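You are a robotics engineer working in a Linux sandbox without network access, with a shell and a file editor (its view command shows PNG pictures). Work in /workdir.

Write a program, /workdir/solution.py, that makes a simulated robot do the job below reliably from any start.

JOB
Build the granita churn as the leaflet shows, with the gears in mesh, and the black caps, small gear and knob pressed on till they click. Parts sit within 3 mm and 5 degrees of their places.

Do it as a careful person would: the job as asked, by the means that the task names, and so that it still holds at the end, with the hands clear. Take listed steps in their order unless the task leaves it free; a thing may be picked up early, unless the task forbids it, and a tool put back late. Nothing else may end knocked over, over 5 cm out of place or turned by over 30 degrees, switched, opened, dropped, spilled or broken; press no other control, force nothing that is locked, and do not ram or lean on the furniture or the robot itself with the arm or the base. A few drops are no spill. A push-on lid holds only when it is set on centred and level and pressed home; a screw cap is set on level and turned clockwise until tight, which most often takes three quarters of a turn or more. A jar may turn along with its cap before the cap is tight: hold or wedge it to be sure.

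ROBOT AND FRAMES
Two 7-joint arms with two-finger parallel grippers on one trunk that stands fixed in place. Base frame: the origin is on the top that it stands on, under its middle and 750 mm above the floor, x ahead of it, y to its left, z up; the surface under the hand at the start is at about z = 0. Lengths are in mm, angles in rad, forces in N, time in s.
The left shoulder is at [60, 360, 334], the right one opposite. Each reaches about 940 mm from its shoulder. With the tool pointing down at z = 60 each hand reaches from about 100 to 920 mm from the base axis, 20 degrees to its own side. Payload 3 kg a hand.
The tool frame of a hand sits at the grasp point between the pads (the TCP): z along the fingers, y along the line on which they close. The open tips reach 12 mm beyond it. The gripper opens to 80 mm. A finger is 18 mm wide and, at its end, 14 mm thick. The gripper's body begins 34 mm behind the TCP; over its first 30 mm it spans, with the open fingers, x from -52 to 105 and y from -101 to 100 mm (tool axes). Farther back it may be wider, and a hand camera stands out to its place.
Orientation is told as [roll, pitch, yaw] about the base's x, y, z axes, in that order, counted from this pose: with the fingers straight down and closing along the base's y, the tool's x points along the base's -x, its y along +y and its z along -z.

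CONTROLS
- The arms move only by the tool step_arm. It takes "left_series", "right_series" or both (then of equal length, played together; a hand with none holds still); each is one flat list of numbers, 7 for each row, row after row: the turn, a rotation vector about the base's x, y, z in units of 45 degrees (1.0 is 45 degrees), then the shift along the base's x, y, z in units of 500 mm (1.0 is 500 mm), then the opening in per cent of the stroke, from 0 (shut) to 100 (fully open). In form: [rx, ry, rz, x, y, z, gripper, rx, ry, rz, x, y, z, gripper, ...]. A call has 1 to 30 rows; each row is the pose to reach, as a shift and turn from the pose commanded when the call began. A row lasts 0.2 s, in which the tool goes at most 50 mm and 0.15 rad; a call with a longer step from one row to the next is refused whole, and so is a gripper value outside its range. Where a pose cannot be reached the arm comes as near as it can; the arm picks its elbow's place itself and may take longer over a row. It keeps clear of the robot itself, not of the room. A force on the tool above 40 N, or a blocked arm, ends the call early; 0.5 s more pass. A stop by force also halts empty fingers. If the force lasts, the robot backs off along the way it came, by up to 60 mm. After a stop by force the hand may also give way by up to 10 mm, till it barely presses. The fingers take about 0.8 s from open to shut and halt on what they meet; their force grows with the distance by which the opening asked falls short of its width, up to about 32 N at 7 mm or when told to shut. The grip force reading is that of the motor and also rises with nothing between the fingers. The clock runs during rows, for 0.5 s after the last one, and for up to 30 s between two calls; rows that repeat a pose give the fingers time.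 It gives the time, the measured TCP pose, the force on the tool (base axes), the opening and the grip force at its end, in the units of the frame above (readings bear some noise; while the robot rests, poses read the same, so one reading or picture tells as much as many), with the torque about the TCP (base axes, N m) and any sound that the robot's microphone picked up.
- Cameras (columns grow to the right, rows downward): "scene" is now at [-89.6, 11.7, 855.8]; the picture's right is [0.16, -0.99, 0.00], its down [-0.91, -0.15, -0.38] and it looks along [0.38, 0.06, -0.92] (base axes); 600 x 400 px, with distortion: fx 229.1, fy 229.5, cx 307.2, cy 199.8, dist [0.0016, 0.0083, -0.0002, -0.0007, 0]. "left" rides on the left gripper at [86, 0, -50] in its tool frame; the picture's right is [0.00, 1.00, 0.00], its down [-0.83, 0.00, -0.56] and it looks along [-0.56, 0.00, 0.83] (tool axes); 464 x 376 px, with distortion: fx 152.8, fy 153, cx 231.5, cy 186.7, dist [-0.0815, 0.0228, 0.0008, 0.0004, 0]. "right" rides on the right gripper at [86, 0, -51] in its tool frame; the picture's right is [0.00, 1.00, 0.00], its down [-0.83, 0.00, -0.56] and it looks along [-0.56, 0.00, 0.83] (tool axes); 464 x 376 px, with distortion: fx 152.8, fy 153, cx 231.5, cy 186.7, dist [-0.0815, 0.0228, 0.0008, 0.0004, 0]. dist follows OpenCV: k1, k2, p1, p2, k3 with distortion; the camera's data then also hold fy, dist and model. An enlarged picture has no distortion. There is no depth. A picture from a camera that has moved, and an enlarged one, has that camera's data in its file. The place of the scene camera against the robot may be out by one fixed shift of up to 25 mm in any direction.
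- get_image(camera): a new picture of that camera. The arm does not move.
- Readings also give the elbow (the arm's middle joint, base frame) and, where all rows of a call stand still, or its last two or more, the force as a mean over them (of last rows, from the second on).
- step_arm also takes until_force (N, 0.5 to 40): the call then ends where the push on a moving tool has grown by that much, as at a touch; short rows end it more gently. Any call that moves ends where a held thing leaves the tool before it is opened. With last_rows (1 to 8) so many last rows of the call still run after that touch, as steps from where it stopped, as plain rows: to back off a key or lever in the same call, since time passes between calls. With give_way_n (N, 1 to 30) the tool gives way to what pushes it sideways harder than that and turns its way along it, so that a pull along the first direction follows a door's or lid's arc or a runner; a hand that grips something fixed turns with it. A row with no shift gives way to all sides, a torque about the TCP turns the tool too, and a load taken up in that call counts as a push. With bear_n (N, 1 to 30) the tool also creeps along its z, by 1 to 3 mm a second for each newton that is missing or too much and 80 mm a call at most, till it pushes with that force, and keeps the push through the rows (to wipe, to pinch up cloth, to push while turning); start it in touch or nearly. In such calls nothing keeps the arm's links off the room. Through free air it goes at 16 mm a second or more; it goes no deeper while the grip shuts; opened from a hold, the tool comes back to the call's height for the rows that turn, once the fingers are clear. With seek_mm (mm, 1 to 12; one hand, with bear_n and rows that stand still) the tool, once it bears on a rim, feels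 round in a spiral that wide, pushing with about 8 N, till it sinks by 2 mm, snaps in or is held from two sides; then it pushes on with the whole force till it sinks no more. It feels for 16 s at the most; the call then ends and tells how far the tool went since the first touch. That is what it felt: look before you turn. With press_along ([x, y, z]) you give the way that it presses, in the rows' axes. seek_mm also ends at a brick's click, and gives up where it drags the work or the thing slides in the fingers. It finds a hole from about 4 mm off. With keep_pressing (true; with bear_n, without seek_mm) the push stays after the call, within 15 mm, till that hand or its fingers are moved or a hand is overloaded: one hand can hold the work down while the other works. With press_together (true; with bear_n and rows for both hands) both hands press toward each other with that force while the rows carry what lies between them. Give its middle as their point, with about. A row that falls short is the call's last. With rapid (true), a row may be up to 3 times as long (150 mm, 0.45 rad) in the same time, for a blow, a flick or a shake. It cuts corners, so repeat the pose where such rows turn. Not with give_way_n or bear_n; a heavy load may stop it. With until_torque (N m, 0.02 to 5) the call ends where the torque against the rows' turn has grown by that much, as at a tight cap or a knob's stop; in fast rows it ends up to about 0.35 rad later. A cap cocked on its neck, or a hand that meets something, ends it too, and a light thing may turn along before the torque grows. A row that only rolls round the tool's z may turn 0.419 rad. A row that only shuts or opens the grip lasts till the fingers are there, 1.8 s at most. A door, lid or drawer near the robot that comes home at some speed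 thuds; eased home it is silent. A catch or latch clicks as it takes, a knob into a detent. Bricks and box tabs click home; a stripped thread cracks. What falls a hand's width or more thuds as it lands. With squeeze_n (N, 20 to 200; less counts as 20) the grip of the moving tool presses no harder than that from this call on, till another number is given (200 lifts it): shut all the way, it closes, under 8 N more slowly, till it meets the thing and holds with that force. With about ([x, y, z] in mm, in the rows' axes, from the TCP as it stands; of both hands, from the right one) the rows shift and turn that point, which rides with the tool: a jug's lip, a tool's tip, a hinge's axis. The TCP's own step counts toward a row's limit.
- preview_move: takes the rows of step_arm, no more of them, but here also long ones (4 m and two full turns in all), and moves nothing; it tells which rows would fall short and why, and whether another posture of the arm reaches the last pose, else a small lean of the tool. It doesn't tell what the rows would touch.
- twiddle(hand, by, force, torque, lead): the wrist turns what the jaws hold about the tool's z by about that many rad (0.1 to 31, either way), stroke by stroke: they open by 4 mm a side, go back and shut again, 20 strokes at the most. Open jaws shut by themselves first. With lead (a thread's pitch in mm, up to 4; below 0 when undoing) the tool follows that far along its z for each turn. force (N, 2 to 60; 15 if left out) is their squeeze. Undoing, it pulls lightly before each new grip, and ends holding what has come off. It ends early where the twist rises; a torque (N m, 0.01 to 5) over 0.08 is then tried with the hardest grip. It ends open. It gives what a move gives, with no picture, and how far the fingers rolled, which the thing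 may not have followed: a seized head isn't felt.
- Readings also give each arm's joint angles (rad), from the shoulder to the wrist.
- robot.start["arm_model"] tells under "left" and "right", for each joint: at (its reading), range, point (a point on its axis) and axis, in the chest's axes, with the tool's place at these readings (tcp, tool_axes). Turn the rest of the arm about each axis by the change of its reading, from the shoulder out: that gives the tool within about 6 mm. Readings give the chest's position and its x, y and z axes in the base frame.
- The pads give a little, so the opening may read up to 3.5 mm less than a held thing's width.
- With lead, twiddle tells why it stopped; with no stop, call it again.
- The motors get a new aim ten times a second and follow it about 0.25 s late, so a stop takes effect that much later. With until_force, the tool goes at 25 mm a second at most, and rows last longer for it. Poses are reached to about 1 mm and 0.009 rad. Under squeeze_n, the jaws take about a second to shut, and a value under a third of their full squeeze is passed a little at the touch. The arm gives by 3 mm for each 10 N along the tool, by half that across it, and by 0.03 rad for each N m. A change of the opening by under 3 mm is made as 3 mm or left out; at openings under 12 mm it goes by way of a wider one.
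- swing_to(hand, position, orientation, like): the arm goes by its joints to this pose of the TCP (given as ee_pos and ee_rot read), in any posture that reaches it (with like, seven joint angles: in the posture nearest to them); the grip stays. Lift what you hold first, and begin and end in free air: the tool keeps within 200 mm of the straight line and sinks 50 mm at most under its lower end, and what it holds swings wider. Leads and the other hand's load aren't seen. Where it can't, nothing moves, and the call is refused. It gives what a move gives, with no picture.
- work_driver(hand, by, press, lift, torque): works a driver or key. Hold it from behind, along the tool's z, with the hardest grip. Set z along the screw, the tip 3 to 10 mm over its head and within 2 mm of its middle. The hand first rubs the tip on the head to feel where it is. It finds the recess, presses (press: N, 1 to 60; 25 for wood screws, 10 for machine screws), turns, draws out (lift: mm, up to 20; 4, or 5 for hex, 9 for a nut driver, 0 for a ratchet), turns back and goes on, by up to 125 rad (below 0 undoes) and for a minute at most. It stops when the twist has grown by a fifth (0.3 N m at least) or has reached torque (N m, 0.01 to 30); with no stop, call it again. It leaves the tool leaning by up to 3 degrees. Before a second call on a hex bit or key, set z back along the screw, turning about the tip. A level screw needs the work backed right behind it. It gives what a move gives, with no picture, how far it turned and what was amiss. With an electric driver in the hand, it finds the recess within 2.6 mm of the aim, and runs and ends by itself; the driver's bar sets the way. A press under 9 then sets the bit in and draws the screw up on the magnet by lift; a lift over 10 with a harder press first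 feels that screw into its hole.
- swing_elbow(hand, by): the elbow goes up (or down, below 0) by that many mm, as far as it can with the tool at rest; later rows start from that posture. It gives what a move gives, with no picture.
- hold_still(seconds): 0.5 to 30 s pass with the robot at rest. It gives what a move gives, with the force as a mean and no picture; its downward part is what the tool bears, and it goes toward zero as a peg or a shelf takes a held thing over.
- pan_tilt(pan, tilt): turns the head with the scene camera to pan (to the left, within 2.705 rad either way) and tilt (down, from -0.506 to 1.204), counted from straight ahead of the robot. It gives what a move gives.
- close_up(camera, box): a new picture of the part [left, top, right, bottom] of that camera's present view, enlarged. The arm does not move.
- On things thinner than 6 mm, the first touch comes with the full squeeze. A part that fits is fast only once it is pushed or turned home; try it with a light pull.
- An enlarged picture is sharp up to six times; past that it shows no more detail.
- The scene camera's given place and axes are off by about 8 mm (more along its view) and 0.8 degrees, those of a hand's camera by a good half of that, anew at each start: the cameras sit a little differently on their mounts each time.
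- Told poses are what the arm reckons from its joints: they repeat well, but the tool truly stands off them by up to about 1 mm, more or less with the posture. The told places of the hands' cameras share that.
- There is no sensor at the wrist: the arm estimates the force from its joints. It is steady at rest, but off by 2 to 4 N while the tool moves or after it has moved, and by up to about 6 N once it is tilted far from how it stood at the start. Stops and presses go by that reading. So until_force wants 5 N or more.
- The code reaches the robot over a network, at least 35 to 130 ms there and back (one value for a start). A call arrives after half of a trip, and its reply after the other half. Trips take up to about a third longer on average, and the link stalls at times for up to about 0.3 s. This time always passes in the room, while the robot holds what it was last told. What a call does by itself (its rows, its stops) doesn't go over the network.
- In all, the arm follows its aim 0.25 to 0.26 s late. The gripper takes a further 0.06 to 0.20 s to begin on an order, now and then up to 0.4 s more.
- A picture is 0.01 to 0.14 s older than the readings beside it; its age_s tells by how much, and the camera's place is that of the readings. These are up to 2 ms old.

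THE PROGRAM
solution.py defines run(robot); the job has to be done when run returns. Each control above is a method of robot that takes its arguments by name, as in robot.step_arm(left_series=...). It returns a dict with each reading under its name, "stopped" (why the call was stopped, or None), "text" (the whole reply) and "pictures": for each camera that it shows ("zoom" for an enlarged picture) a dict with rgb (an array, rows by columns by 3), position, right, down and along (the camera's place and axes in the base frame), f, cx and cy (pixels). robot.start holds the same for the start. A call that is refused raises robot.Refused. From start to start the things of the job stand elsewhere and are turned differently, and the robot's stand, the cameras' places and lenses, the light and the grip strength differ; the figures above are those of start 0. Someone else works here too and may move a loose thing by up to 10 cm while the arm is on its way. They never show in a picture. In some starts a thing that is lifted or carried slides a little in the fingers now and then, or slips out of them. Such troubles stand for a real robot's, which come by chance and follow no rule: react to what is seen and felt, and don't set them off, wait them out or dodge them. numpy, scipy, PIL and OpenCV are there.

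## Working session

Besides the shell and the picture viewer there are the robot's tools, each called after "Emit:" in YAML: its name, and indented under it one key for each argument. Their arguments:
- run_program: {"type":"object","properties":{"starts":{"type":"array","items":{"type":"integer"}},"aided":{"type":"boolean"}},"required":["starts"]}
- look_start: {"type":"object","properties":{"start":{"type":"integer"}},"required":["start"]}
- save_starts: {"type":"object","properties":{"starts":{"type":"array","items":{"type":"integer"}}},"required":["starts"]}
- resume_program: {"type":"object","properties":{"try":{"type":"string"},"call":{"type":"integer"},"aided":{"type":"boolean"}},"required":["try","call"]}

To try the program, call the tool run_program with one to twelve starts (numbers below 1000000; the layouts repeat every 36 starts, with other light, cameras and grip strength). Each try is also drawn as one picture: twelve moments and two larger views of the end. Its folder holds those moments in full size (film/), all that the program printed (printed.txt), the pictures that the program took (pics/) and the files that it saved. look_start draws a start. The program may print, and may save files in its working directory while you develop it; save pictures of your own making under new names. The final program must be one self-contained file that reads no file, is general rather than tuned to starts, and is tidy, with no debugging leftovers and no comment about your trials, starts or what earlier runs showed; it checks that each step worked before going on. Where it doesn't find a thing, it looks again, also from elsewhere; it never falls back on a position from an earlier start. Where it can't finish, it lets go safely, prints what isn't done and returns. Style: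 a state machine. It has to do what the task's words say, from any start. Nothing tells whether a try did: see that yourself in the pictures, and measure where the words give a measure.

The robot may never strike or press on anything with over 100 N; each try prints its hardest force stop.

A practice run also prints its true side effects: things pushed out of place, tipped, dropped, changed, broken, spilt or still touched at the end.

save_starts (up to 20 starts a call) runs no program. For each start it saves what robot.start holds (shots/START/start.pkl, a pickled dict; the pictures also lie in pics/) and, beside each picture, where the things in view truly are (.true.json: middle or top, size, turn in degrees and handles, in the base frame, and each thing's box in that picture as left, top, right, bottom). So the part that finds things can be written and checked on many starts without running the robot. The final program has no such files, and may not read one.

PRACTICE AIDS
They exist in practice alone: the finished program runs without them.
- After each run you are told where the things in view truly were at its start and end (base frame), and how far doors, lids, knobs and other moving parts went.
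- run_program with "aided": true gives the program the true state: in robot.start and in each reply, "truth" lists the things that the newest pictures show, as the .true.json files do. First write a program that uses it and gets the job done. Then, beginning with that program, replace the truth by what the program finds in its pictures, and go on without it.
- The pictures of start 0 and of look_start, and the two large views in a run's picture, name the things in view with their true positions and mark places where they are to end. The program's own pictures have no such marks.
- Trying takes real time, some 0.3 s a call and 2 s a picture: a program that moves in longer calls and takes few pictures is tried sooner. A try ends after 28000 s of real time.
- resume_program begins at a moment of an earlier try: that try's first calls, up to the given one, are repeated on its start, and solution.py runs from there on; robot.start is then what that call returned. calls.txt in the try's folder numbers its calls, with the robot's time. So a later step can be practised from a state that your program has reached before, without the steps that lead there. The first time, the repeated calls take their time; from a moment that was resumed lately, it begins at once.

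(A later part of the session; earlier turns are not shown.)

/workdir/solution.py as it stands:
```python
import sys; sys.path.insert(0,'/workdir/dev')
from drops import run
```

```bash
cd /workdir && cat src/a_geom.py src/e_arm.py src/f_hand.py dev/plan.py dev/zoom.py
```

```text
"""Builds the granita churn of the leaflet with a two-armed robot.

The program is a state machine (class Churn, at the end of the file). It rests on
  - shapes of the parts and of the hand, which serve both for seeing and for keeping clear,
  - an edge fitter that finds a shape's pose in calibrated pictures,
  - a survey that maps the bench and proposes where each part lies,
  - an arm model that chooses postures and ways between them.
Lengths are in mm, angles in rad; a pose is a 4 x 4 matrix.
"""
import collections
import functools
import itertools

import cv2
import numpy as np
from scipy import ndimage
from scipy.sparse.csgraph import dijkstra
from scipy.spatial import ConvexHull, cKDTree
from scipy.spatial.transform import Rotation

# ---------------------------------------------------------------- poses

PI = np.pi
X, Y, Z = np.eye(3)
POINTING_DOWN = np.diag([-1.0, 1.0, -1.0, 1.0])


def shift(x=0.0, y=0.0, z=0.0):
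    pose = np.eye(4)
    pose[:3, 3] = x, y, z
    return pose


def turn(rotvec):
    pose = np.eye(4)
    pose[:3, :3] = cv2.Rodrigues(np.asarray(rotvec, float))[0]
    return pose


def standing(x, y, z=0.0, yaw=0.0):
    return shift(x, y, z) @ turn(Z * yaw)


def inverse(pose):
    back = np.eye(4)
    back[:3, :3] = pose[:3, :3].T
    back[:3, 3] = -pose[:3, :3].T @ pose[:3, 3]
    return back


def carry(pose, points):
    return np.asarray(points, float) @ pose[:3, :3].T + pose[:3, 3]


def tool_at(x, y, z, heading=0.0, lean=0.0):
    """A tool pose; the camera looks along `heading`, and a positive `lean` lifts the camera's side."""
    return standing(x, y, z, heading) @ turn(Y * lean) @ POINTING_DOWN


def origin(pose):
    return pose[:3, 3].copy()


def yaw_of(pose):
    return np.arctan2(pose[1, 0], pose[0, 0])


def tilt_of(pose):
    return np.arccos(np.clip(pose[2, 2], -1, 1))


def wrap(angle, period=2 * PI):
    return (angle + period / 2) % period - period / 2


def norm(vectors):
    return np.linalg.norm(vectors, axis=-1)


def unit(vectors):
    return vectors / np.maximum(norm(vectors), 1e-9)[..., None]


def rotvec_between(start, end):
    """The turn, about the base's axes, that takes one pose's axes to the other's."""
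    return Rotation.from_matrix(end[:3, :3] @ start[:3, :3].T).as_rotvec()


def nudged(pose, step):
    """The pose shifted by step[:3] and turned by step[3:], both in its own axes."""
    return pose @ shift(*step[:3]) @ turn(step[3:])


def raised(pose, height):
    return shift(z=height) @ pose


def circle(count, phase=0.0):
    angles = phase + np.arange(count) * 2 * PI / count
    return np.stack([np.cos(angles), np.sin(angles), np.zeros(count)], 1)


# ---------------------------------------------------------------- the arms' geometry

UPPER_ARM, FOREARM, WRIST = np.array([82.5, 0, 316]), np.array([-82.5, 0, 384]), np.array([-88.0, 0, 207])
MAST_BALLS = np.array([(21 - 0.2 * z, 0, z, 22) for z in range(120, 800, 30)] + [(-110, 0, 850, 80)], float)
# Balls (x, y, z, radius) around each link of the right arm, in that link's frame.
LINK_BALLS = [np.array(balls, float) for balls in (
    [(0, 0, 110, 62), (0, 0, 190, 62), (30, 0, 265, 62), (82.5, 50, 316, 62), (82.5, -50, 316, 62)],
    [(-70, 0, 60, 62), (-82.5, 0, 130, 60), (-82.5, 0, 195, 58)],
    [(0, 55, -130, 45), (0, 75, -65, 42), (0, 60, 0, 60)],
    [(0, 0, 0, 56), (-88, 0, -35, 50), (-88, 0, 20, 50), (-88, 0, 75, 48)],
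    [(0, y, -68, 40) for y in (-70, -25, 25, 70)] + [(90, 0, -68, 26), (-40, 0, -65, 28),
                                                     (0, 45, -12, 26), (0, -45, -12, 26), (0, 0, -10, 24)])]
UPPER_BALLS, HAND_BALLS = len(LINK_BALLS[0]), len(LINK_BALLS[-1])


def about_z(angles):
    cos, sin, zero = np.cos(angles), np.sin(angles), np.zeros_like(angles)
    return np.stack([cos, -sin, zero, sin, cos, zero, zero, zero, zero + 1], -1).reshape(zero.shape + (3, 3))


def about_y(angles):
    cos, sin, zero = np.cos(angles), np.sin(angles), np.zeros_like(angles)
    return np.stack([cos, zero, sin, zero, zero + 1, zero, -sin, zero, cos], -1).reshape(zero.shape + (3, 3))


def ball_gaps(balls, others):
    """The least gap between each set of `balls` and the `others`."""
    apart = norm(balls[..., None, :3] - others[:, :3]) - balls[..., None, 3] - others[:, 3]
    return apart.min((-2, -1))


class Arm:
    """Kinematics of one arm; the left one is the mirror image of the right."""

    def __init__(self, model, chest):
        self.side = np.sign(model['axis'][0][2])
        self.signs = np.where(np.arange(7) % 2, 1.0, self.side)
        self.shoulder = np.add(model['point'][0], chest)
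        self.limits = np.array(model['range'])
        x, y, top = self.shoulder
        self.column = np.array([(x, y, z, 66) for z in np.arange(40, top - 30, 50)]
                               + [(x, y, top, 90), (x - 80, y, 45, 85)])

    def links(self, joints):
        """The (origin, axes) of the upper arm, elbow, forearm, wrist and tool."""
        q = np.moveaxis(np.asarray(joints, float) * self.signs, -1, 0)
        upper = about_z(q[0]) @ about_y(q[1]) @ about_z(q[2])
        lower = upper @ about_y(q[3])
        fore = lower @ about_z(q[4])
        hand = fore @ about_y(q[5])
        elbow = self.shoulder + upper @ UPPER_ARM
        wrist = elbow + lower @ FOREARM
        return [(self.shoulder + 0 * elbow, upper), (elbow, lower), (wrist, fore), (wrist, hand),
                (wrist + hand @ WRIST, hand @ about_z(q[6]))]

    def tool(self, joints):
        pose = np.eye(4)
        pose[:3, 3], pose[:3, :3] = self.links(joints)[-1]
        return pose

    def balls(self, joints, load=np.zeros((0, 4))):
        """Balls around the moving links, and around the `load` (tool frame), for each posture."""
        sets = []
        mirrored = [balls * (1, self.side, 1, 1) for balls in LINK_BALLS]
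        for (place, axes), balls in zip(self.links(joints), mirrored[:-1] + [np.vstack([load, mirrored[-1]])]):
            centres = place[..., None, :] + balls[:, :3] @ np.swapaxes(axes, -1, -2)
            sets.append(np.concatenate([centres, np.broadcast_to(balls[:, 3:], centres.shape[:-1] + (1,))], -1))
        return np.concatenate(sets, -2)

    def postures(self, pose, count=200):
        """The ways to reach a pose with the elbow more or less up, out of `count` angles of the last joint."""
        last = np.linspace(*self.limits[6], count + 2)[1:-1] * self.side
        hand = pose[:3, :3] @ about_z(-last)
        wrist = origin(pose) - self.shoulder - hand @ WRIST
        in_hand = np.einsum('nji,nj->ni', hand, wrist)
        a, b = norm(UPPER_ARM), norm(FOREARM)
        branches = []
        with np.errstate(invalid='ignore'):
            bend = (np.arccos(((wrist ** 2).sum(1) - a * a - b * b) / (2 * a * b))
                    + np.arctan2(UPPER_ARM[0], UPPER_ARM[2]) - np.arctan2(FOREARM[0], FOREARM[2]))
            in_lower = about_y(-bend) @ UPPER_ARM + FOREARM
            spread = np.arccos(in_lower[:, 2] / np.hypot(in_hand[:, 0], in_hand[:, 2]))
            for flip in (1, -1):
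                nod = wrap(flip * spread - np.arctan2(in_hand[:, 0], in_hand[:, 2]) - 1.3) + 1.3
                in_fore = np.einsum('nij,nj->ni', about_y(nod), in_hand)
                twist = wrap(np.arctan2(0 * bend, in_lower[:, 0]) - np.arctan2(in_fore[:, 1], in_fore[:, 0]))
                upper = hand @ about_y(-nod) @ about_z(-twist) @ about_y(-bend)
                for lean in (1, -1):
                    branches.append(np.stack([np.arctan2(lean * upper[:, 1, 2], lean * upper[:, 0, 2]),
                                              lean * np.arccos(np.clip(upper[:, 2, 2], -1, 1)),
                                              np.arctan2(lean * upper[:, 2, 1], -lean * upper[:, 2, 0]),
                                              bend, twist, nod, last], 1))
            joints = np.vstack(branches) * self.signs
            return joints[(self.slack(joints) > 0.03).all(1) & (np.abs(joints[:, 2]) < 1.4)]

    def slack(self, joints):
        """How far each joint is from its stops; a stretched elbow counts as at a stop."""
        low = np.where(np.arange(7) == 3, 0.62, self.limits[:, 0])
        return np.minimum(joints - low, self.limits[:, 1] - joints)


class Trunk:
    """The robot's fixed parts, and the fences that its own guard draws around each arm's foot and shoulder."""

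    SHOULDER_FENCE = 135.0

    def __init__(self, shoulders):
        self.shape, self.shoulders, self.axes = trunk_shape(shoulders), np.array(shoulders), np.array(shoulders)[:, :2]
        fences = [(x, y, z) + (FOOT_RADIUS + 4) * circle(120) for x, y in self.axes for z in range(4, 260, 5)]
        outside = self.shape.skin[norm(self.shape.skin[:, None, :2] - self.axes).min(1) > FOOT_RADIUS + 2]
        self.balls = np.vstack([as_balls(outside, 4.0), as_balls(np.vstack(fences), 0.0)])

    def way_out(self, points):
        """The shift that takes points on the bench out from under the arms' feet."""
        nearest = min((points[:, None, :2] - self.axes).reshape(-1, 2), key=norm)
        return np.r_[unit(nearest) * max(FOOT_RADIUS + 7 - norm(nearest), 0), 0]


class Room:
    """What an arm has to keep clear of: small balls on things, the bench, the walls and the rest of the robot."""

    def __init__(self, things, walls, trunk, robot_balls):
        self.things = np.vstack([things, trunk.balls])
        self.walls, self.trunk, self.robot_balls = np.array(walls), trunk, robot_balls
        self.tree = cKDTree(self.things[:, :3], balanced_tree=False)

    def around_hand(self, pose, gap):
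        """The room left around the gripper; the fingertips may come close to the bench."""
        corners = carry(pose, hand_corners(round(gap)))
        if corners[:8, 2].min() < 0.8:
            return -1.0
        room = min(30.0, corners[8:, 2].min(), (self.walls - corners[:, :2]).min(),
                   norm(corners[:, None] - self.trunk.shoulders).min() - Trunk.SHOULDER_FENCE)
        near = self.things[self.tree.query_ball_point(carry(pose, Z * -55), 150)]
        local = carry(inverse(pose), near[:, :3])
        close = (np.abs(local[:, 0] - 28) < 115) & (local[:, 2] < 42)
        return (hand_shape(round(gap)).distance(local[close]) - near[close, 3]).min(initial=room)

    def around_points(self, points):
        apart, index = self.tree.query(points, eps=0.08, distance_upper_bound=130)
        return apart - self.things[np.minimum(index, len(self.things) - 1), 3]

    def around_arm(self, arm, joints, load=np.zeros((0, 4)), with_hand=True):
        """The room left around the arm in each posture."""
        balls = arm.balls(joints, load)
        tested = balls if with_hand else balls[..., :-HAND_BALLS - len(load), :]
        room = np.min([self.around_points(tested[..., :3]), tested[..., 2], (self.walls - tested[..., :2]).min(-1)], 0)
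        return np.min([(room - tested[..., 3]).min(-1), ball_gaps(tested, self.robot_balls),
                       ball_gaps(balls[..., UPPER_BALLS + 1:, :], arm.column) + 8], 0)

    def around_trunk(self, points):
        return self.trunk.shape.distance(points).min()

    def best_posture(self, arm, poses, bound=np.inf):
        """The cost of the best way through `poses`, and its posture at the first; None if none is within `bound`."""
        chain = []
        for pose in reversed(poses):
            options = arm.postures(pose)
            if not len(options):
                return None
            chain.insert(0, options[norm(chain[0][:, None] - options).argmin(1)] if chain else options)
        joints = np.stack(chain, 1)
        joints = joints[np.abs(np.diff(joints, axis=1)).max((1, 2), initial=0) < 0.9]
        cost = (joints ** 2 @ (0.04, 0, 0.5, 0, 0.15, 0, 0)).max(1)
        cost += 6 * np.maximum(0.25 - arm.slack(joints), 0).sum(2).max(1)
        order = cost.argsort()[:min(40, (cost < bound).sum())]
        if not len(order):
            return None
        room = self.around_arm(arm, joints[order], with_hand=False).min(1)
        cost = np.where(room > 12, cost[order] + np.maximum(60 - room, 0) / 25, np.inf)
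        return (cost.min(), joints[order[cost.argmin()], 0]) if cost.min() < bound else None

    def waypoints(self, arm, start, goal, load):
        """Clear postures scattered around the straight way between two, with the hand hardly more tilted."""
        dice, count = np.random.default_rng(0), 1500
        shares = np.clip(dice.uniform(-0.3, 1.3, (count, 1)), 0, 1)
        scatter = dice.normal(size=(count, 7)) * dice.uniform(0.08, 0.6, (count, 1))
        scatter[:, 5] = 0.3 * scatter[:, 5] - scatter[:, 1] - scatter[:, 3]
        joints = np.vstack([start, goal, start + shares * (goal - start) + scatter * (1, 0.8, 0.6, 0.8, 0.4, 1, 1)])
        tilts = np.arccos(-arm.links(joints)[-1][1][:, 2, 2].clip(-1, 1))
        joints = joints[2:][(tilts[2:] < tilts[:2].max() + 0.45) & (arm.slack(joints[2:]) > 0.08).all(1)]
        return joints[self.around_arm(arm, joints, load) > 35][:130]

    def routes(self, arm, start, goal, load):
        """Yields clear ways between two postures as lists of postures, the shorter ones first."""
        ends = self.around_arm(arm, np.array([start, goal]), load)

        @functools.cache
        def clear(a, b):
            joints = np.linspace(nodes[a], nodes[b], 2 + int(np.abs(nodes[b] - nodes[a]).max() / 0.04))
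            needed = np.min([np.full(len(joints), 25.0)] + [room - 4 + 25 * np.abs(joints - end)[:, :6].max(1)
                                                            for end, room in zip((start, goal), ends)], 0)
            return (self.around_arm(arm, joints, load) > needed).all()

        nodes = np.array([start, goal])
        if clear(0, 1):
            yield [goal]
        nodes = np.vstack([nodes, self.waypoints(arm, start, goal, load)])
        lengths = norm((nodes[:, None] - nodes) * (1, 1, 0.7, 0.8, 0.5, 0.5, 0.3)) + 0.3
        lengths[0, 1] = np.inf
        for _ in range(900):
            before, way = dijkstra(lengths, indices=0, return_predecessors=True)[1], [1]
            while way[0] > 0:
                way.insert(0, before[way[0]])
            if way[0] < 0:
                return
            legs = list(zip(way, way[1:]))
            blocked = next((leg for leg in legs[:1] + legs[:0:-1] if not clear(*sorted(leg))), None)
            if blocked is None:
                yield list(nodes[way[1:]])
            lengths[blocked or legs[0]] = np.inf

# ---------------------------------------------------------------- driving the hands

FINEST_PIXEL = 0.17  # mm; the shapes are no truer than that


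class Trouble(Exception):
    """A step did not go as planned; the state machine decides what to do about it."""


class NoWay(Trouble):
    """An arm found no clear way to where it should go."""


class Lost(Trouble):
    """A part is not where it should be."""


class StandMoved(Trouble):
    """The stand is not where it was."""


class Hand:
    """One arm with its gripper and camera."""

    STROKE = 80.0

    def __init__(self, robot, name):
        self.robot, self.name, self.reading = robot, name, robot.start
        self.arm = Arm(robot.start['arm_model'][name], robot.start['chest position'])
        self.lens = robot.start['pictures'][name]
        self.mounts = [inverse(self.pose) @ camera_pose(self.lens)]
        self.correction, self.aimed = np.eye(4), False
        self.opening = self.STROKE
        self.load, self.held_gap = np.zeros((0, 4)), 0.0
        self.clicks, self.wood = 0, None

    @property
    def pose(self):
        pose = shift(*self.reading[self.name + '_ee_pos'])
        pose[:3, :3] = Rotation.from_euler('xyz', self.reading[self.name + '_ee_rot']).as_matrix()
        return pose @ POINTING_DOWN

    @property
    def joints(self):
        return np.array(self.reading[self.name + '_joint angles'])

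    @property
    def gap(self):
        return self.reading[self.name + '_finger_gap']

    @property
    def force(self):
        return np.array(self.reading[self.name + '_force'])

    @property
    def clearance(self):
        """How far the gripper is above the bench."""
        return carry(self.pose, hand_corners(round(self.gap)))[:, 2].min()

    @property
    def mount(self):
        """Where the camera is told to sit on the tool, averaged over the readings."""
        mount = shift(*np.median([origin(pose) for pose in self.mounts], 0))
        mount[:3, :3] = Rotation.from_matrix([pose[:3, :3] for pose in self.mounts]).mean().as_matrix()
        return mount

    def take_on(self, points):
        """From now on the hand carries a thing with these points (tool frame)."""
        self.load, self.held_gap = as_balls(thinned(points, 20), 12.0), self.gap

    def unload(self):
        self.load, self.held_gap = np.zeros((0, 4)), 0.0

    def note(self, reading):
        self.reading = reading
        self.clicks += any(word in str(reading.get('heard')) for word in ('snap', 'click'))
        if self.gap < max(self.held_gap - 5, self.held_gap / 2):
            self.unload()
            raise Lost(f'the {self.name} hand has lost its load')
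        return reading

    def series(self, steps):
        return {self.name + '_series': [float(value) for step in steps for value in (
            *np.divide(step[3:], PI / 4), *np.divide(step[:3], 500), 100 * self.opening / self.STROKE)]}

    def can_follow(self, poses):
        """Whether the robot itself finds the way through these poses in reach."""
        steps = [np.r_[origin(pose) - origin(self.pose), rotvec_between(self.pose, pose)] for pose in poses]
        return 'every row is in reach' in self.robot.preview_move(**self.series(steps))['text']

    def rows(self, steps, **options):
        """Plays steps (shift, turn) from the commanded pose; tells whether all of them were played."""
        reading = self.note(self.robot.step_arm(**self.series(steps), **options))
        if any('out of reach' in key for key in reading):
            raise Trouble(f'the {self.name} arm fell short of its pose')
        return not reading['stopped']

    def slide(self, way, turning=(0, 0, 0), pace=30.0, **options):
        """Moves the tool by `way` in a straight line, `pace` mm to a row; tells whether nothing stopped it."""
        count = max(1, int(np.ceil(max(norm(way) / pace, norm(turning) / 0.11))))
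        step = np.r_[way, turning] / count
        return all(self.rows(np.outer(np.arange(1, min(30, count - done) + 1), step), **options)
                   for done in range(0, count, 30))

    def move(self, pose, **options):
        if not self.slide(origin(pose) - origin(self.pose), rotvec_between(self.pose, pose), **options):
            raise Trouble(f'the {self.name} hand was stopped on its way')

    def align(self, pose, points):
        """Moves to a pose and takes up what the arm lags, till `points` (tool frame) are over their places."""
        for _ in range(4):
            self.move(pose)
            if norm((carry(pose, points) - carry(self.pose, points))[:, :2]).max() < 0.6:
                break

    def grip(self, opening, **options):
        self.opening = float(np.clip(opening, 0, self.STROKE))
        self.rows(np.zeros((1, 6)), **options)

    def wait(self, seconds=0.5):
        self.note(self.robot.hold_still(seconds=seconds))

    def travel(self, goal, room):
        """Goes by the joints to a posture, on a way that is clear of the room."""
        for _ in range(3):
            start = self.joints
            for way in itertools.islice(room.routes(self.arm, start, goal, self.load), 4):
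                try:
                    for begin, end in zip([start] + way, way):
                        count = int(np.ceil(np.abs(end - begin)[:6].max() / 1.0 + 1e-6))
                        for joints in np.linspace(begin, end, count + 1)[1:]:
                            self.swing(joints)
                    return
                except self.robot.Refused:
                    if np.abs(self.joints - start).max() > 0.05:
                        break
            else:
                break
        raise NoWay(f'the {self.name} arm found no clear way')

    def swing(self, joints):
        pose = self.arm.tool(joints)
        angles = Rotation.from_matrix((pose @ POINTING_DOWN)[:3, :3]).as_euler('xyz')
        reading = self.note(self.robot.swing_to(hand=self.name, position=origin(pose).tolist(),
                                                orientation=angles.tolist(), like=joints.tolist()))
        if reading['stopped']:
            raise Trouble(f'the {self.name} arm was stopped on its way: {reading["stopped"]}')

    def view(self, picture):
        told = camera_pose(picture)
        self.mounts = self.mounts[-40:] + [inverse(self.pose) @ told]
        tool = told @ inverse(self.mount)
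        view = View(picture, told @ self.correction, [(hand_shape(round(self.gap)), tool)], self.wood)
        view.hand, view.told, view.tool = self, told, tool
        return view

    def look_wide(self):
        return self.view(self.robot.get_image(camera=self.name)['pictures'][self.name])

    def look(self, box):
        box = [int(round(value)) for value in box]
        return self.view(self.robot.close_up(camera=self.name, box=box)['pictures']['zoom'])

    def look_at(self, points, margin):
        """An enlarged picture that takes in the points and `margin` mm around them."""
        lens = self.lens
        local = carry(inverse(self.pose @ self.mount @ self.correction), np.atleast_2d(points))
        depth = np.maximum(local[:, 2:], 30)
        flat = np.clip(local[:, :2] / depth, -1.6, 1.6)
        square = (flat ** 2).sum(1, keepdims=True)
        bulge = 1 + lens['dist'][0] * square + lens['dist'][1] * square ** 2
        pixels = (lens['cx'], lens['cy']) + lens['f'] * flat * bulge
        extra = lens['f'] * margin / depth * np.sqrt(1 + square)
        size = np.array(lens['rgb'].shape[1::-1])
        low, high = (pixels - extra).min(0), (pixels + extra).max(0)
        half = size / 2 * np.clip(((high - low) / size).max(), max(1 / 6, FINEST_PIXEL * lens['f'] / depth.mean()), 1)
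        middle = np.clip((low + high) / 2, half, size - half)
        return self.look(np.r_[middle - half, middle + half])
"""Offline: plan the whole job from a survey checkpoint."""
from off import *
def whole(path,verbose=False,fell=None):
    c=load(path);c.leads,c.decoys=[],[];c.trunk=TRUNK;out=[];t0=time.process_time();q={h.name:c.parks[h.name] for h in c.hands};n=0
    while len(c.built)<13 and n<24+20*bool(fell):
        n+=1;t=time.process_time()
        if fell: fell(c,out)
        try: r=c.choose()
        except Trouble as e: out.append(f'FAIL {e}');break
        if r==c.make_room:
            try:
                if c.make_room()==c.trim_margins: c.trim_margins()
            except Trouble as e:
                out.append(f'TRIM {c.step.kind.name} {time.process_time()-t:.0f}s')
                if c.setbacks>=12: break
                continue
            pl=c.plan;way=origin(pl.bring.poses[2])-origin(pl.fetch.poses[2]);th=c.part.holder or c.part;th.local=shift(*way)@th.spot@turn(Z*pl.grasp.skew*(th is c.part))@th.rest.pose
            out.append(f'TUG {th.kind.name} {way.round()[:2]} by {c.part.kind.name} {c.hand.name[0]} g{pl.grasp.cost:.1f} c{pl.cost:.1f} {time.process_time()-t:.0f}s');continue
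        if r!=c.approach: out.append('MISSING '+c.step.kind.name);break
        pl=c.plan;h=pl.hand;part=pl.part;room=c.room(h);flag=''
        if not next(room.routes(h.arm,q[h.name],pl.fetch.posture,np.zeros((0,4))),None): flag+=' NOROUTE1'
        hold=inverse(pl.bring.poses[2])@pl.target;load_=as_balls(thinned(carry(hold,part.shape.skin),20),12.)
        if not next(c.room(h,without=part).routes(h.arm,pl.fetch.posture,pl.bring.posture,load_),None): flag+=' NOROUTE2'
        if flag: c.barred.append((h.name,(pl.fetch if '1' in flag else pl.bring).poses[-1]))
        else:
            q={k:c.parks[k] for k in q};q[h.name]=pl.bring.posture
            if on_bench(part.kind,pl.target): rest=min(part.kind.rests,key=lambda e:norm(e.pose[2,:3]-pl.target[2,:3]));part.lay(rest,pl.target@inverse(rest.pose))
            else: part.attach(c.stand,pl.target);c.built.append(part);c.barred=[]
        t=time.process_time()-t;lean=np.degrees(np.arccos(-pl.fetch.poses[2][2,2].clip(-1,1)));lean2=np.degrees(np.arccos(-pl.bring.poses[2][2,2].clip(-1,1)))
        if verbose or flag or part.rest is not part.kind.rests[0] or on_bench(part.kind,pl.target) or pl.cost>4 or part.kind is KNOB or t>10:
            out.append(f"{part.kind.name[:9]}{'>b'+str(part.kind.rests.index(part.rest)) if on_bench(part.kind,pl.target) else ''} {h.name[0]} c{pl.cost:.1f} g{pl.grasp.cost:.1f} w{pl.grasp.width:.0f}{f' skew{pl.grasp.skew}' if pl.grasp.skew else ''} l{lean:.0f}/{lean2:.0f} {t:.0f}s{flag}")
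    return c,out,time.process_time()-t0
if __name__=='__main__':
    for d in sys.argv[1:]:
        f=sorted(glob.glob(f'/workdir/runs/{d}/ck/*choose*')) or glob.glob(f'/workdir/dev/hard/{d[1:]}.pkl');d=d.lstrip('@')
        if not f: print(d,'no checkpoint');continue
        c,out,t=whole(f[0])
        if len(c.built)<13:
            c.failed=None
            with open(f'/workdir/dev/hard/{d}.pkl','wb') as o: P(o).dump((0,0,'choose',c))
        print(d,f'{t:.0f}s',' | '.join(out),flush=True)
from plan import *
def zoom(c,part,poses=(),R=260,S=1.2):
    x0,y0=origin(part.pose)[:2];n=int(2*R*S);I=np.zeros((n,n,3),np.uint8)
    px=lambda P:np.c_[(y0-P[:,1]+R)*S,(x0-P[:,0]+R)*S].astype(int)
    def draw(P,r,col=None):
        P=P[np.argsort(P[:,2])];cm=cv2.applyColorMap(np.arange(256,dtype=np.uint8)[None],cv2.COLORMAP_JET)[0]
        for p,z in zip(px(P),P[:,2]): cv2.circle(I,tuple(map(int,p)),r,col or tuple(map(int,cm[int(np.clip(z*255/250,0,255))])),-1)
    draw(c.clutter[:,:3],4);draw(TRUNK.balls[TRUNK.balls[:,2]<110,:3],1,(120,120,120))
    draw(np.vstack([p.skin for p in c.parts if p is not part]),1);draw(part.skin,1,(255,255,255))
    for T in poses:
        for p in px(carry(T,hand_corners(30))): cv2.circle(I,tuple(map(int,p)),2,(255,0,255),-1)
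    return I
if __name__=='__main__':
    ims=[]
    for d in sys.argv[1:]:
        c,out,t=whole(sorted(glob.glob(f'/workdir/runs/{d}/ck/*choose*'))[0]);print(d,out[-1],len(c.built),p6(c.stand.pose).round(),c.walls)
        if len(c.built)==13: continue
        part=[p for p in c.parts if p.kind is c.step.kind and p.holder is None][0];room=c.room(c.hands[0],without=part)
        best=max(((room.around_hand(part.spot@turn(Z*y)@g.pose,opening_for(g)),i,part.spot@turn(Z*y)@g.pose) for i,g in enumerate(part.rest.grasps) for y in spins(part.rest.period)),key=lambda r:r[0])
        I=zoom(c,part,[best[2]],220,1.0);cv2.putText(I,f'{d} {part.kind.name} {best[0]:.0f}',(5,20),0,.55,(255,255,255));ims.append(I)
    while len(ims)%3: ims.append(0*ims[0])
    cv2.imwrite('/tmp/a.png',np.vstack([np.hstack(ims[i:i+3]) for i in range(0,len(ims),3)]))
```

```bash
cd /workdir && cp dev/drops.txt dev/drops_all.txt && echo "" > dev/drops.txt && cp dev/stub.py solution.py && cat solution.py && nproc && free -g
```

```text
import sys; sys.path.insert(0,'/workdir/dev')
from debug import run
2
               total        used        free      shared  buff/cache   available
Mem:               3           0           3           0           0           3
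Swap:              0           0           0
```

Emit:
run_program:
  starts: [63,64,101,66,139,68,71]
  aided: true

```text
start 63: the program ran to its end; ended at 831 s after 667 calls; force stops 0; side effects: none; picture: runs/043_start63/film.png
truly, at the start (base frame, mm): churn stand middle [411.0, -49.0, 82.0], turned -80.0 degrees; chiller pack middle [393.0, 296.0, 47.0], turned 41.0 degrees; chiller pack middle [272.0, 316.0, 47.0], turned -127.0 degrees; chiller pack middle [116.0, 216.0, 47.0], turned -60.0 degrees; chiller pack middle [483.0, 298.0, 47.0], turned 106.0 degrees; freezing can middle [386.0, 127.0, 53.0], turned 17.0 degrees; churn paddle middle [456.0, -245.0, 75.0], turned 83.0 degrees; can lid middle [254.0, 176.0, 14.0], turned -94.0 degrees; gear bridge middle [179.0, 7.0, 13.0], turned 68.0 degrees; large gear middle [236.0, -139.0, 13.0], turned -15.0 degrees; locking cap middle [300.0, -271.0, 9.0], turned -178.0 degrees; locking cap middle [261.0, -240.0, 9.0], turned 173.0 degrees; small gear middle [452.0, -382.0, 11.0], turned -15.0 degrees; crank knob middle [347.0, -311.0, 9.0], turned -56.0 degrees; leaflet middle [623.0, 55.0, 133.0], turned -92.0 degrees; granita pot middle [280.0, -565.0, 28.0], turned -90.0 degrees
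truly, at the end (base frame, mm): churn stand middle [411.0, -49.0, 82.0], turned -80.0 degrees; chiller pack middle [356.0, -58.0, 59.0], turned -80.0 degrees; chiller pack middle [466.0, -39.0, 59.0], turned 101.0 degrees; chiller pack middle [401.0, 6.0, 59.0], turned 12.0 degrees; chiller pack middle [421.0, -104.0, 59.0], turned 10.0 degrees; freezing can middle [410.0, -49.0, 65.0], turned 55.0 degrees; churn paddle middle [410.0, -48.0, 91.0], turned 100.0 degrees; can lid middle [410.0, -48.0, 124.0], turned -83.0 degrees; gear bridge middle [411.0, -48.0, 153.0], turned -80.0 degrees; large gear middle [417.0, -85.0, 164.0], turned -81.0 degrees; locking cap middle [427.0, -133.0, 159.0], turned -135.0 degrees; locking cap middle [396.0, 35.0, 159.0], turned -27.0 degrees; small gear middle [410.0, -48.0, 162.0], turned 140.0 degrees; crank knob middle [402.0, -87.0, 180.0], turned -32.0 degrees
grasp: the can is not where it was
The churn is built.
real 637 cpu 73 MB 808

start 64: the program ran to its end; ended at 726 s after 606 calls; force stops 0; side effects: none; picture: runs/043_start64/film.png
truly, at the start (base frame, mm): churn stand middle [393.0, -474.0, 82.0], turned -87.0 degrees; chiller pack middle [174.0, -480.0, 47.0], turned -8.0 degrees; chiller pack middle [186.0, -151.0, 47.0], turned 61.0 degrees; chiller pack middle [470.0, -186.0, 47.0], turned -61.0 degrees; chiller pack middle [491.0, -272.0, 47.0], turned -88.0 degrees; freezing can middle [409.0, -297.0, 53.0], turned -83.0 degrees; churn paddle middle [290.0, -663.0, 75.0], turned 77.0 degrees; can lid middle [260.0, -302.0, 14.0], turned -94.0 degrees; gear bridge middle [261.0, -494.0, 13.0], turned -79.0 degrees; large gear middle [131.0, -623.0, 13.0], turned -1.0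 degrees; locking cap middle [432.0, -751.0, 9.0], turned -26.0 degrees; small gear middle [145.0, -770.0, 11.0], turned 82.0 degrees; crank knob middle [442.0, -670.0, 9.0], turned 58.0 degrees; press spindle middle [425.0, -65.0, 31.0], turned -90.0 degrees; handwheel middle [515.0, -40.0, 9.0], turned -90.0 degrees; spindle holder middle [425.0, -65.0, 15.0], turned -90.0 degrees
truly, at the end (base frame, mm): churn stand middle [393.0, -474.0, 82.0], turned -87.0 degrees; chiller pack middle [391.0, -418.0, 59.0], turned -177.0 degrees; chiller pack middle [450.0, -470.0, 59.0], turned -87.0 degrees; chiller pack middle [338.0, -476.0, 59.0], turned 93.0 degrees; chiller pack middle [397.0, -530.0, 59.0], turned 2.0 degrees; freezing can middle [395.0, -473.0, 65.0], turned -156.0 degrees; can lid middle [395.0, -474.0, 124.0], turned -137.0 degrees; gear bridge middle [395.0, -475.0, 153.0], turned -87.0 degrees; large gear middle [396.0, -512.0, 164.0], turned -90.0 degrees; locking cap middle [399.0, -559.0, 159.0], turned -84.0 degrees; locking cap middle [389.0, -389.0, 159.0], turned 54.0 degrees; small gear middle [395.0, -474.0, 162.0], turned 15.0 degrees; crank knob middle [381.0, -512.0, 180.0], turned -47.0 degrees
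The churn is built.
real 616 cpu 93 MB 795

start 101: the program ran to its end; ended at 365 s after 336 calls; force stops 0; side effects: none; picture: runs/043_start101/film.png
truly, at the start (base frame, mm): churn stand middle [363.0, -18.0, 82.0], turned -85.0 degrees; chiller pack middle [73.0, 130.0, 47.0], turned 20.0 degrees; chiller pack middle [268.0, 261.0, 47.0], turned 86.0 degrees; chiller pack middle [107.0, 227.0, 47.0], turned -173.0 degrees; chiller pack middle [416.0, 301.0, 47.0], turned -23.0 degrees; freezing can middle [357.0, 201.0, 53.0], turned 7.0 degrees; churn paddle middle [371.0, -219.0, 75.0], turned 93.0 degrees; can lid middle [171.0, 140.0, 14.0], turned -87.0 degrees; gear bridge middle [156.0, -23.0, 13.0], turned 46.0 degrees; large gear middle [47.0, -233.0, 13.0], turned 149.0 degrees; locking cap middle [260.0, -442.0, 9.0], turned -90.0 degrees; locking cap middle [179.0, -247.0, 9.0], turned -54.0 degrees; small gear middle [219.0, -174.0, 11.0], turned -130.0 degrees; crank knob middle [385.0, -400.0, 9.0], turned -152.0 degrees; leaflet middle [578.0, -33.0, 133.0], turned -90.0 degrees; press spindle middle [375.0, 385.0, 31.0], turned -90.0 degrees
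truly, at the end (base frame, mm): churn stand middle [363.0, -18.0, 82.0], turned -85.0 degrees; chiller pack middle [420.0, -13.0, 59.0], turned -85.0 degrees; chiller pack middle [368.0, -74.0, 59.0], turned -176.0 degrees; chiller pack middle [108.0, 226.0, 47.0], turned -172.0 degrees; chiller pack middle [309.0, -23.0, 59.0], turned 95.0 degrees; freezing can middle [357.0, 201.0, 53.0], turned 7.0 degrees; churn paddle middle [371.0, -219.0, 75.0], turned 93.0 degrees; can lid middle [171.0, 140.0, 14.0], turned -87.0 degrees; gear bridge middle [156.0, -23.0, 13.0], turned 46.0 degrees; large gear middle [47.0, -233.0, 13.0], turned 149.0 degrees; locking cap middle [260.0, -442.0, 9.0], turned -90.0 degrees; locking cap middle [179.0, -247.0, 9.0], turned -54.0 degrees; small gear middle [219.0, -174.0, 11.0], turned -130.0 degrees; crank knob middle [385.0, -400.0, 9.0], turned -152.0 degrees
approach: the right arm found no clear way
approach: the right arm found no clear way
approach: the right arm found no clear way
approach: the right arm found no clear way
carry: the right arm found no clear way
carry: the right arm found no clear way
carry: the right arm found no clear way
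route: there is nowhere to take the chiller pack
carry: the right arm found no clear way
carry: the right arm found no clear way
carry: the right arm found no clear way
route: there is nowhere to take the chiller pack
carry: the right arm found no clear way
carry: the right arm found no clear way
carry: the right arm found no clear way
route: there is nowhere to take the chiller pack
carry: the right arm found no clear way
carry: the right arm found no clear way
carry: the right arm found no clear way
route: there is nowhere to take the chiller pack
carry: the right arm found no clear way
carry: the right arm found no clear way
carry: the right arm found no clear way
route: there is nowhere to take the chiller pack
Not done: chiller pack, can, paddle, lid, bridge, cap, cap, small gear, large gear, knob
real 418 cpu 107 MB 669

start 66: the program ran to its end; ended at 954 s after 769 calls; force stops 0; side effects: none; picture: runs/043_start66/film.png
truly, at the start (base frame, mm): churn stand middle [405.0, -41.0, 82.0], turned -101.0 degrees; chiller pack middle [249.0, 340.0, 47.0], turned 160.0 degrees; chiller pack middle [312.0, 137.0, 47.0], turned 150.0 degrees; chiller pack middle [477.0, 244.0, 47.0], turned 133.0 degrees; chiller pack middle [309.0, 215.0, 47.0], turned 175.0 degrees; freezing can middle [424.0, 130.0, 53.0], turned 81.0 degrees; churn paddle middle [449.0, -237.0, 75.0], turned -90.0 degrees; can lid middle [126.0, 132.0, 14.0], turned 14.0 degrees; gear bridge middle [194.0, -17.0, 13.0], turned -38.0 degrees; large gear middle [328.0, -311.0, 13.0], turned -8.0 degrees; locking cap middle [284.0, -124.0, 9.0], turned -121.0 degrees; locking cap middle [105.0, -197.0, 9.0], turned -115.0 degrees; small gear middle [309.0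, -392.0, 11.0], turned -36.0 degrees; crank knob middle [570.0, -281.0, 9.0], turned 8.0 degrees; leaflet middle [609.0, -14.0, 133.0], turned -90.0 degrees; granita pot middle [280.0, -615.0, 28.0], turned -90.0 degrees
truly, at the end (base frame, mm): churn stand middle [404.0, -40.0, 82.0], turned -102.0 degrees; chiller pack middle [417.0, 16.0, 59.0], turned 168.0 degrees; chiller pack middle [349.0, -28.0, 59.0], turned -102.0 degrees; chiller pack middle [459.0, -51.0, 59.0], turned -102.0 degrees; chiller pack middle [392.0, -94.0, 59.0], turned 168.0 degrees; freezing can middle [405.0, -39.0, 65.0], turned 162.0 degrees; churn paddle middle [404.0, -40.0, 91.0], turned 104.0 degrees; can lid middle [404.0, -39.0, 124.0], turned 18.0 degrees; gear bridge middle [405.0, -39.0, 153.0], turned -102.0 degrees; large gear middle [97.0, -33.0, 13.0], turned 139.0 degrees; locking cap middle [387.0, -123.0, 159.0], turned 138.0 degrees; locking cap middle [422.0, 43.0, 159.0], turned -127.0 degrees; small gear middle [404.0, -40.0, 162.0], turned -147.0 degrees; crank knob middle [332.0, -73.0, 101.0], turned 84.0 degrees
insert: the large gear is not where it was
check: the knob is not on its seat
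insert: the large gear is not where it was
insert: the large gear is not where it was
insert: the large gear is not where it was
route: there is nowhere to take the knob
route: there is nowhere to take the knob
route: there is nowhere to take the knob
route: there is nowhere to take the knob
route: there is nowhere to take the knob
route: there is nowhere to take the knob
route: there is nowhere to take the knob
route: there is nowhere to take the knob
route: there is nowhere to take the knob
route: there is nowhere to take the knob
route: there is nowhere to take the knob
route: there is nowhere to take the knob
route: there is nowhere to take the knob
route: there is nowhere to take the knob
Not done: knob
real 748 cpu 122 MB 827

start 139: the program ran to its end; ended at 846 s after 642 calls; force stops 1, the hardest at 40 N; side effects: none; picture: runs/043_start139/film.png
truly, at the start (base frame, mm): churn stand middle [388.0, -403.0, 82.0], turned -88.0 degrees; chiller pack middle [453.0, -39.0, 47.0], turned 83.0 degrees; chiller pack middle [209.0, -56.0, 47.0], turned 20.0 degrees; chiller pack middle [454.0, -122.0, 47.0], turned 24.0 degrees; chiller pack middle [360.0, -32.0, 47.0], turned -167.0 degrees; freezing can middle [418.0, -231.0, 53.0], turned 73.0 degrees; churn paddle middle [271.0, -764.0, 75.0], turned -15.0 degrees; can lid middle [176.0, -184.0, 14.0], turned -90.0 degrees; gear bridge middle [232.0, -387.0, 13.0], turned -78.0 degrees; large gear middle [350.0, -597.0, 13.0], turned 68.0 degrees; locking cap middle [153.0, -421.0, 9.0], turned -150.0 degrees; locking cap middle [460.0, -675.0, 9.0], turned 73.0 degrees; small gear middle [172.0, -640.0, 11.0], turned 104.0 degrees; crank knob middle [392.0, -678.0,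 9.0], turned 110.0 degrees; pot lid middle [105.0, -965.0, 9.0], turned -90.0 degrees; pot lid middle [20.0, -965.0, 9.0], turned -90.0 degrees
truly, at the end (base frame, mm): churn stand middle [424.0, -403.0, 82.0], turned -88.0 degrees; chiller pack middle [423.0, -346.0, 59.0], turned -177.0 degrees; chiller pack middle [427.0, -459.0, 59.0], turned 2.0 degrees; chiller pack middle [369.0, -404.0, 59.0], turned -88.0 degrees; chiller pack middle [480.0, -401.0, 59.0], turned -88.0 degrees; freezing can middle [424.0, -403.0, 65.0], turned -167.0 degrees; can lid middle [424.0, -402.0, 124.0], turned -58.0 degrees; gear bridge middle [425.0, -402.0, 153.0], turned -88.0 degrees; large gear middle [350.0, -597.0, 13.0], turned 68.0 degrees; locking cap middle [341.0, -322.0, 9.0], turned -28.0 degrees; locking cap middle [428.0, -488.0, 159.0], turned 105.0 degrees; small gear middle [172.0, -640.0, 11.0], turned 104.0 degrees; crank knob middle [392.0, -678.0, 9.0], turned 110.0 degrees
carry: the right hand has lost its load
inspect: the left arm was stopped on its way: stopped (left hand): the force on the tool passed its limit at 40 N (the readings are from after the stop); the commanded pose is now the measured one
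Not done: cap, small gear, large gear, knob
real 660 cpu 133 MB 732

start 68: the program ran to its end; ended at 806 s after 666 calls; force stops 0; side effects: none; picture: runs/043_start68/film.png
truly, at the start (base frame, mm): churn stand middle [395.0, 19.0, 82.0], turned -83.0 degrees; chiller pack middle [410.0, 199.0, 47.0], turned 17.0 degrees; chiller pack middle [511.0, 240.0, 47.0], turned -39.0 degrees; chiller pack middle [85.0, 124.0, 47.0], turned 139.0 degrees; chiller pack middle [260.0, 310.0, 47.0], turned 177.0 degrees; freezing can middle [283.0, 191.0, 53.0], turned 9.0 degrees; churn paddle middle [371.0, -237.0, 75.0], turned 124.0 degrees; can lid middle [126.0, -43.0, 14.0], turned -59.0 degrees; gear bridge middle [259.0, -10.0, 13.0], turned -82.0 degrees; large gear middle [79.0, -155.0, 13.0], turned -13.0 degrees; locking cap middle [327.0, -152.0, 9.0], turned -101.0 degrees; locking cap middle [367.0, -150.0, 9.0], turned 94.0 degrees; small gear middle [165.0, -259.0, 11.0], turned -75.0 degrees; crank knob middle [216.0, -179.0, 9.0], turned 165.0 degrees; leaflet middle [618.0, -106.0, 133.0], turned -86.0 degrees; granita pot middle [280.0, -565.0, 28.0], turned -90.0 degrees
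truly, at the end (base frame, mm): churn stand middle [395.0, 19.0, 82.0], turned -83.0 degrees; chiller pack middle [403.0, -35.0, 59.0], turned 7.0 degrees; chiller pack middle [340.0, 12.0, 59.0], turned -82.0 degrees; chiller pack middle [451.0, 27.0, 59.0], turned 97.0 degrees; chiller pack middle [389.0, 75.0, 59.0], turned -172.0 degrees; freezing can middle [395.0, 20.0, 65.0], turned 167.0 degrees; churn paddle middle [395.0, 19.0, 91.0], turned 169.0 degrees; can lid middle [395.0, 19.0, 124.0], turned 99.0 degrees; gear bridge middle [396.0, 19.0, 153.0], turned -83.0 degrees; large gear middle [402.0, -17.0, 164.0], turned -79.0 degrees; locking cap middle [406.0, -65.0, 159.0], turned 146.0 degrees; locking cap middle [385.0, 104.0, 159.0], turned -93.0 degrees; small gear middle [396.0, 19.0, 162.0], turned -177.0 degrees; crank knob middle [386.0, -20.0, 180.0], turned 14.0 degrees
insert: the large gear is not where it was
release: the left hand was stopped on its way
The churn is built.
real 594 cpu 73 MB 922

start 71: the program ran to its end; ended at 857 s after 731 calls; force stops 0; side effects: none; picture: runs/043_start71/film.png
truly, at the start (base frame, mm): churn stand middle [410.0, -34.0, 82.0], turned 80.0 degrees; chiller pack middle [557.0, 335.0, 47.0], turned 179.0 degrees; chiller pack middle [99.0, 160.0, 47.0], turned 72.0 degrees; chiller pack middle [365.0, 159.0, 47.0], turned -156.0 degrees; chiller pack middle [179.0, 281.0, 47.0], turned -18.0 degrees; freezing can middle [225.0, 135.0, 53.0], turned -147.0 degrees; churn paddle middle [523.0, -240.0, 75.0], turned 42.0 degrees; can lid middle [309.0, 323.0, 14.0], turned 56.0 degrees; gear bridge middle [170.0, -62.0, 13.0], turned 164.0 degrees; large gear middle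 [122.0, -191.0, 13.0], turned 100.0 degrees; locking cap middle [261.0, -170.0, 9.0], turned -56.0 degrees; locking cap middle [182.0, -219.0, 9.0], turned -171.0 degrees; small gear middle [257.0, -393.0, 11.0], turned 137.0 degrees; crank knob middle [350.0, -302.0, 9.0], turned -132.0 degrees; leaflet middle [624.0, 48.0, 133.0], turned -88.0 degrees
truly, at the end (base frame, mm): churn stand middle [410.0, -34.0, 82.0], turned 80.0 degrees; chiller pack middle [419.0, 22.0, 59.0], turned -10.0 degrees; chiller pack middle [355.0, -25.0, 59.0], turned -100.0 degrees; chiller pack middle [465.0, -44.0, 59.0], turned -100.0 degrees; chiller pack middle [400.0, -89.0, 59.0], turned 170.0 degrees; freezing can middle [410.0, -34.0, 65.0], turned -124.0 degrees; churn paddle middle [408.0, -33.0, 91.0], turned -9.0 degrees; can lid middle [409.0, -34.0, 124.0], turned 165.0 degrees; gear bridge middle [409.0, -33.0, 153.0], turned 80.0 degrees; large gear middle [415.0, 3.0, 164.0], turned 75.0 degrees; locking cap middle [424.0, 50.0, 159.0], turned 100.0 degrees; locking cap middle [395.0, -117.0, 159.0], turned 90.0 degrees; small gear middle [408.0, -33.0, 162.0], turned 62.0 degrees; crank knob middle [430.0, -1.0, 180.0], turned 47.0 degrees
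grasp: the bridge is not where it was
The churn is built.
real 692 cpu 127 MB 845
```

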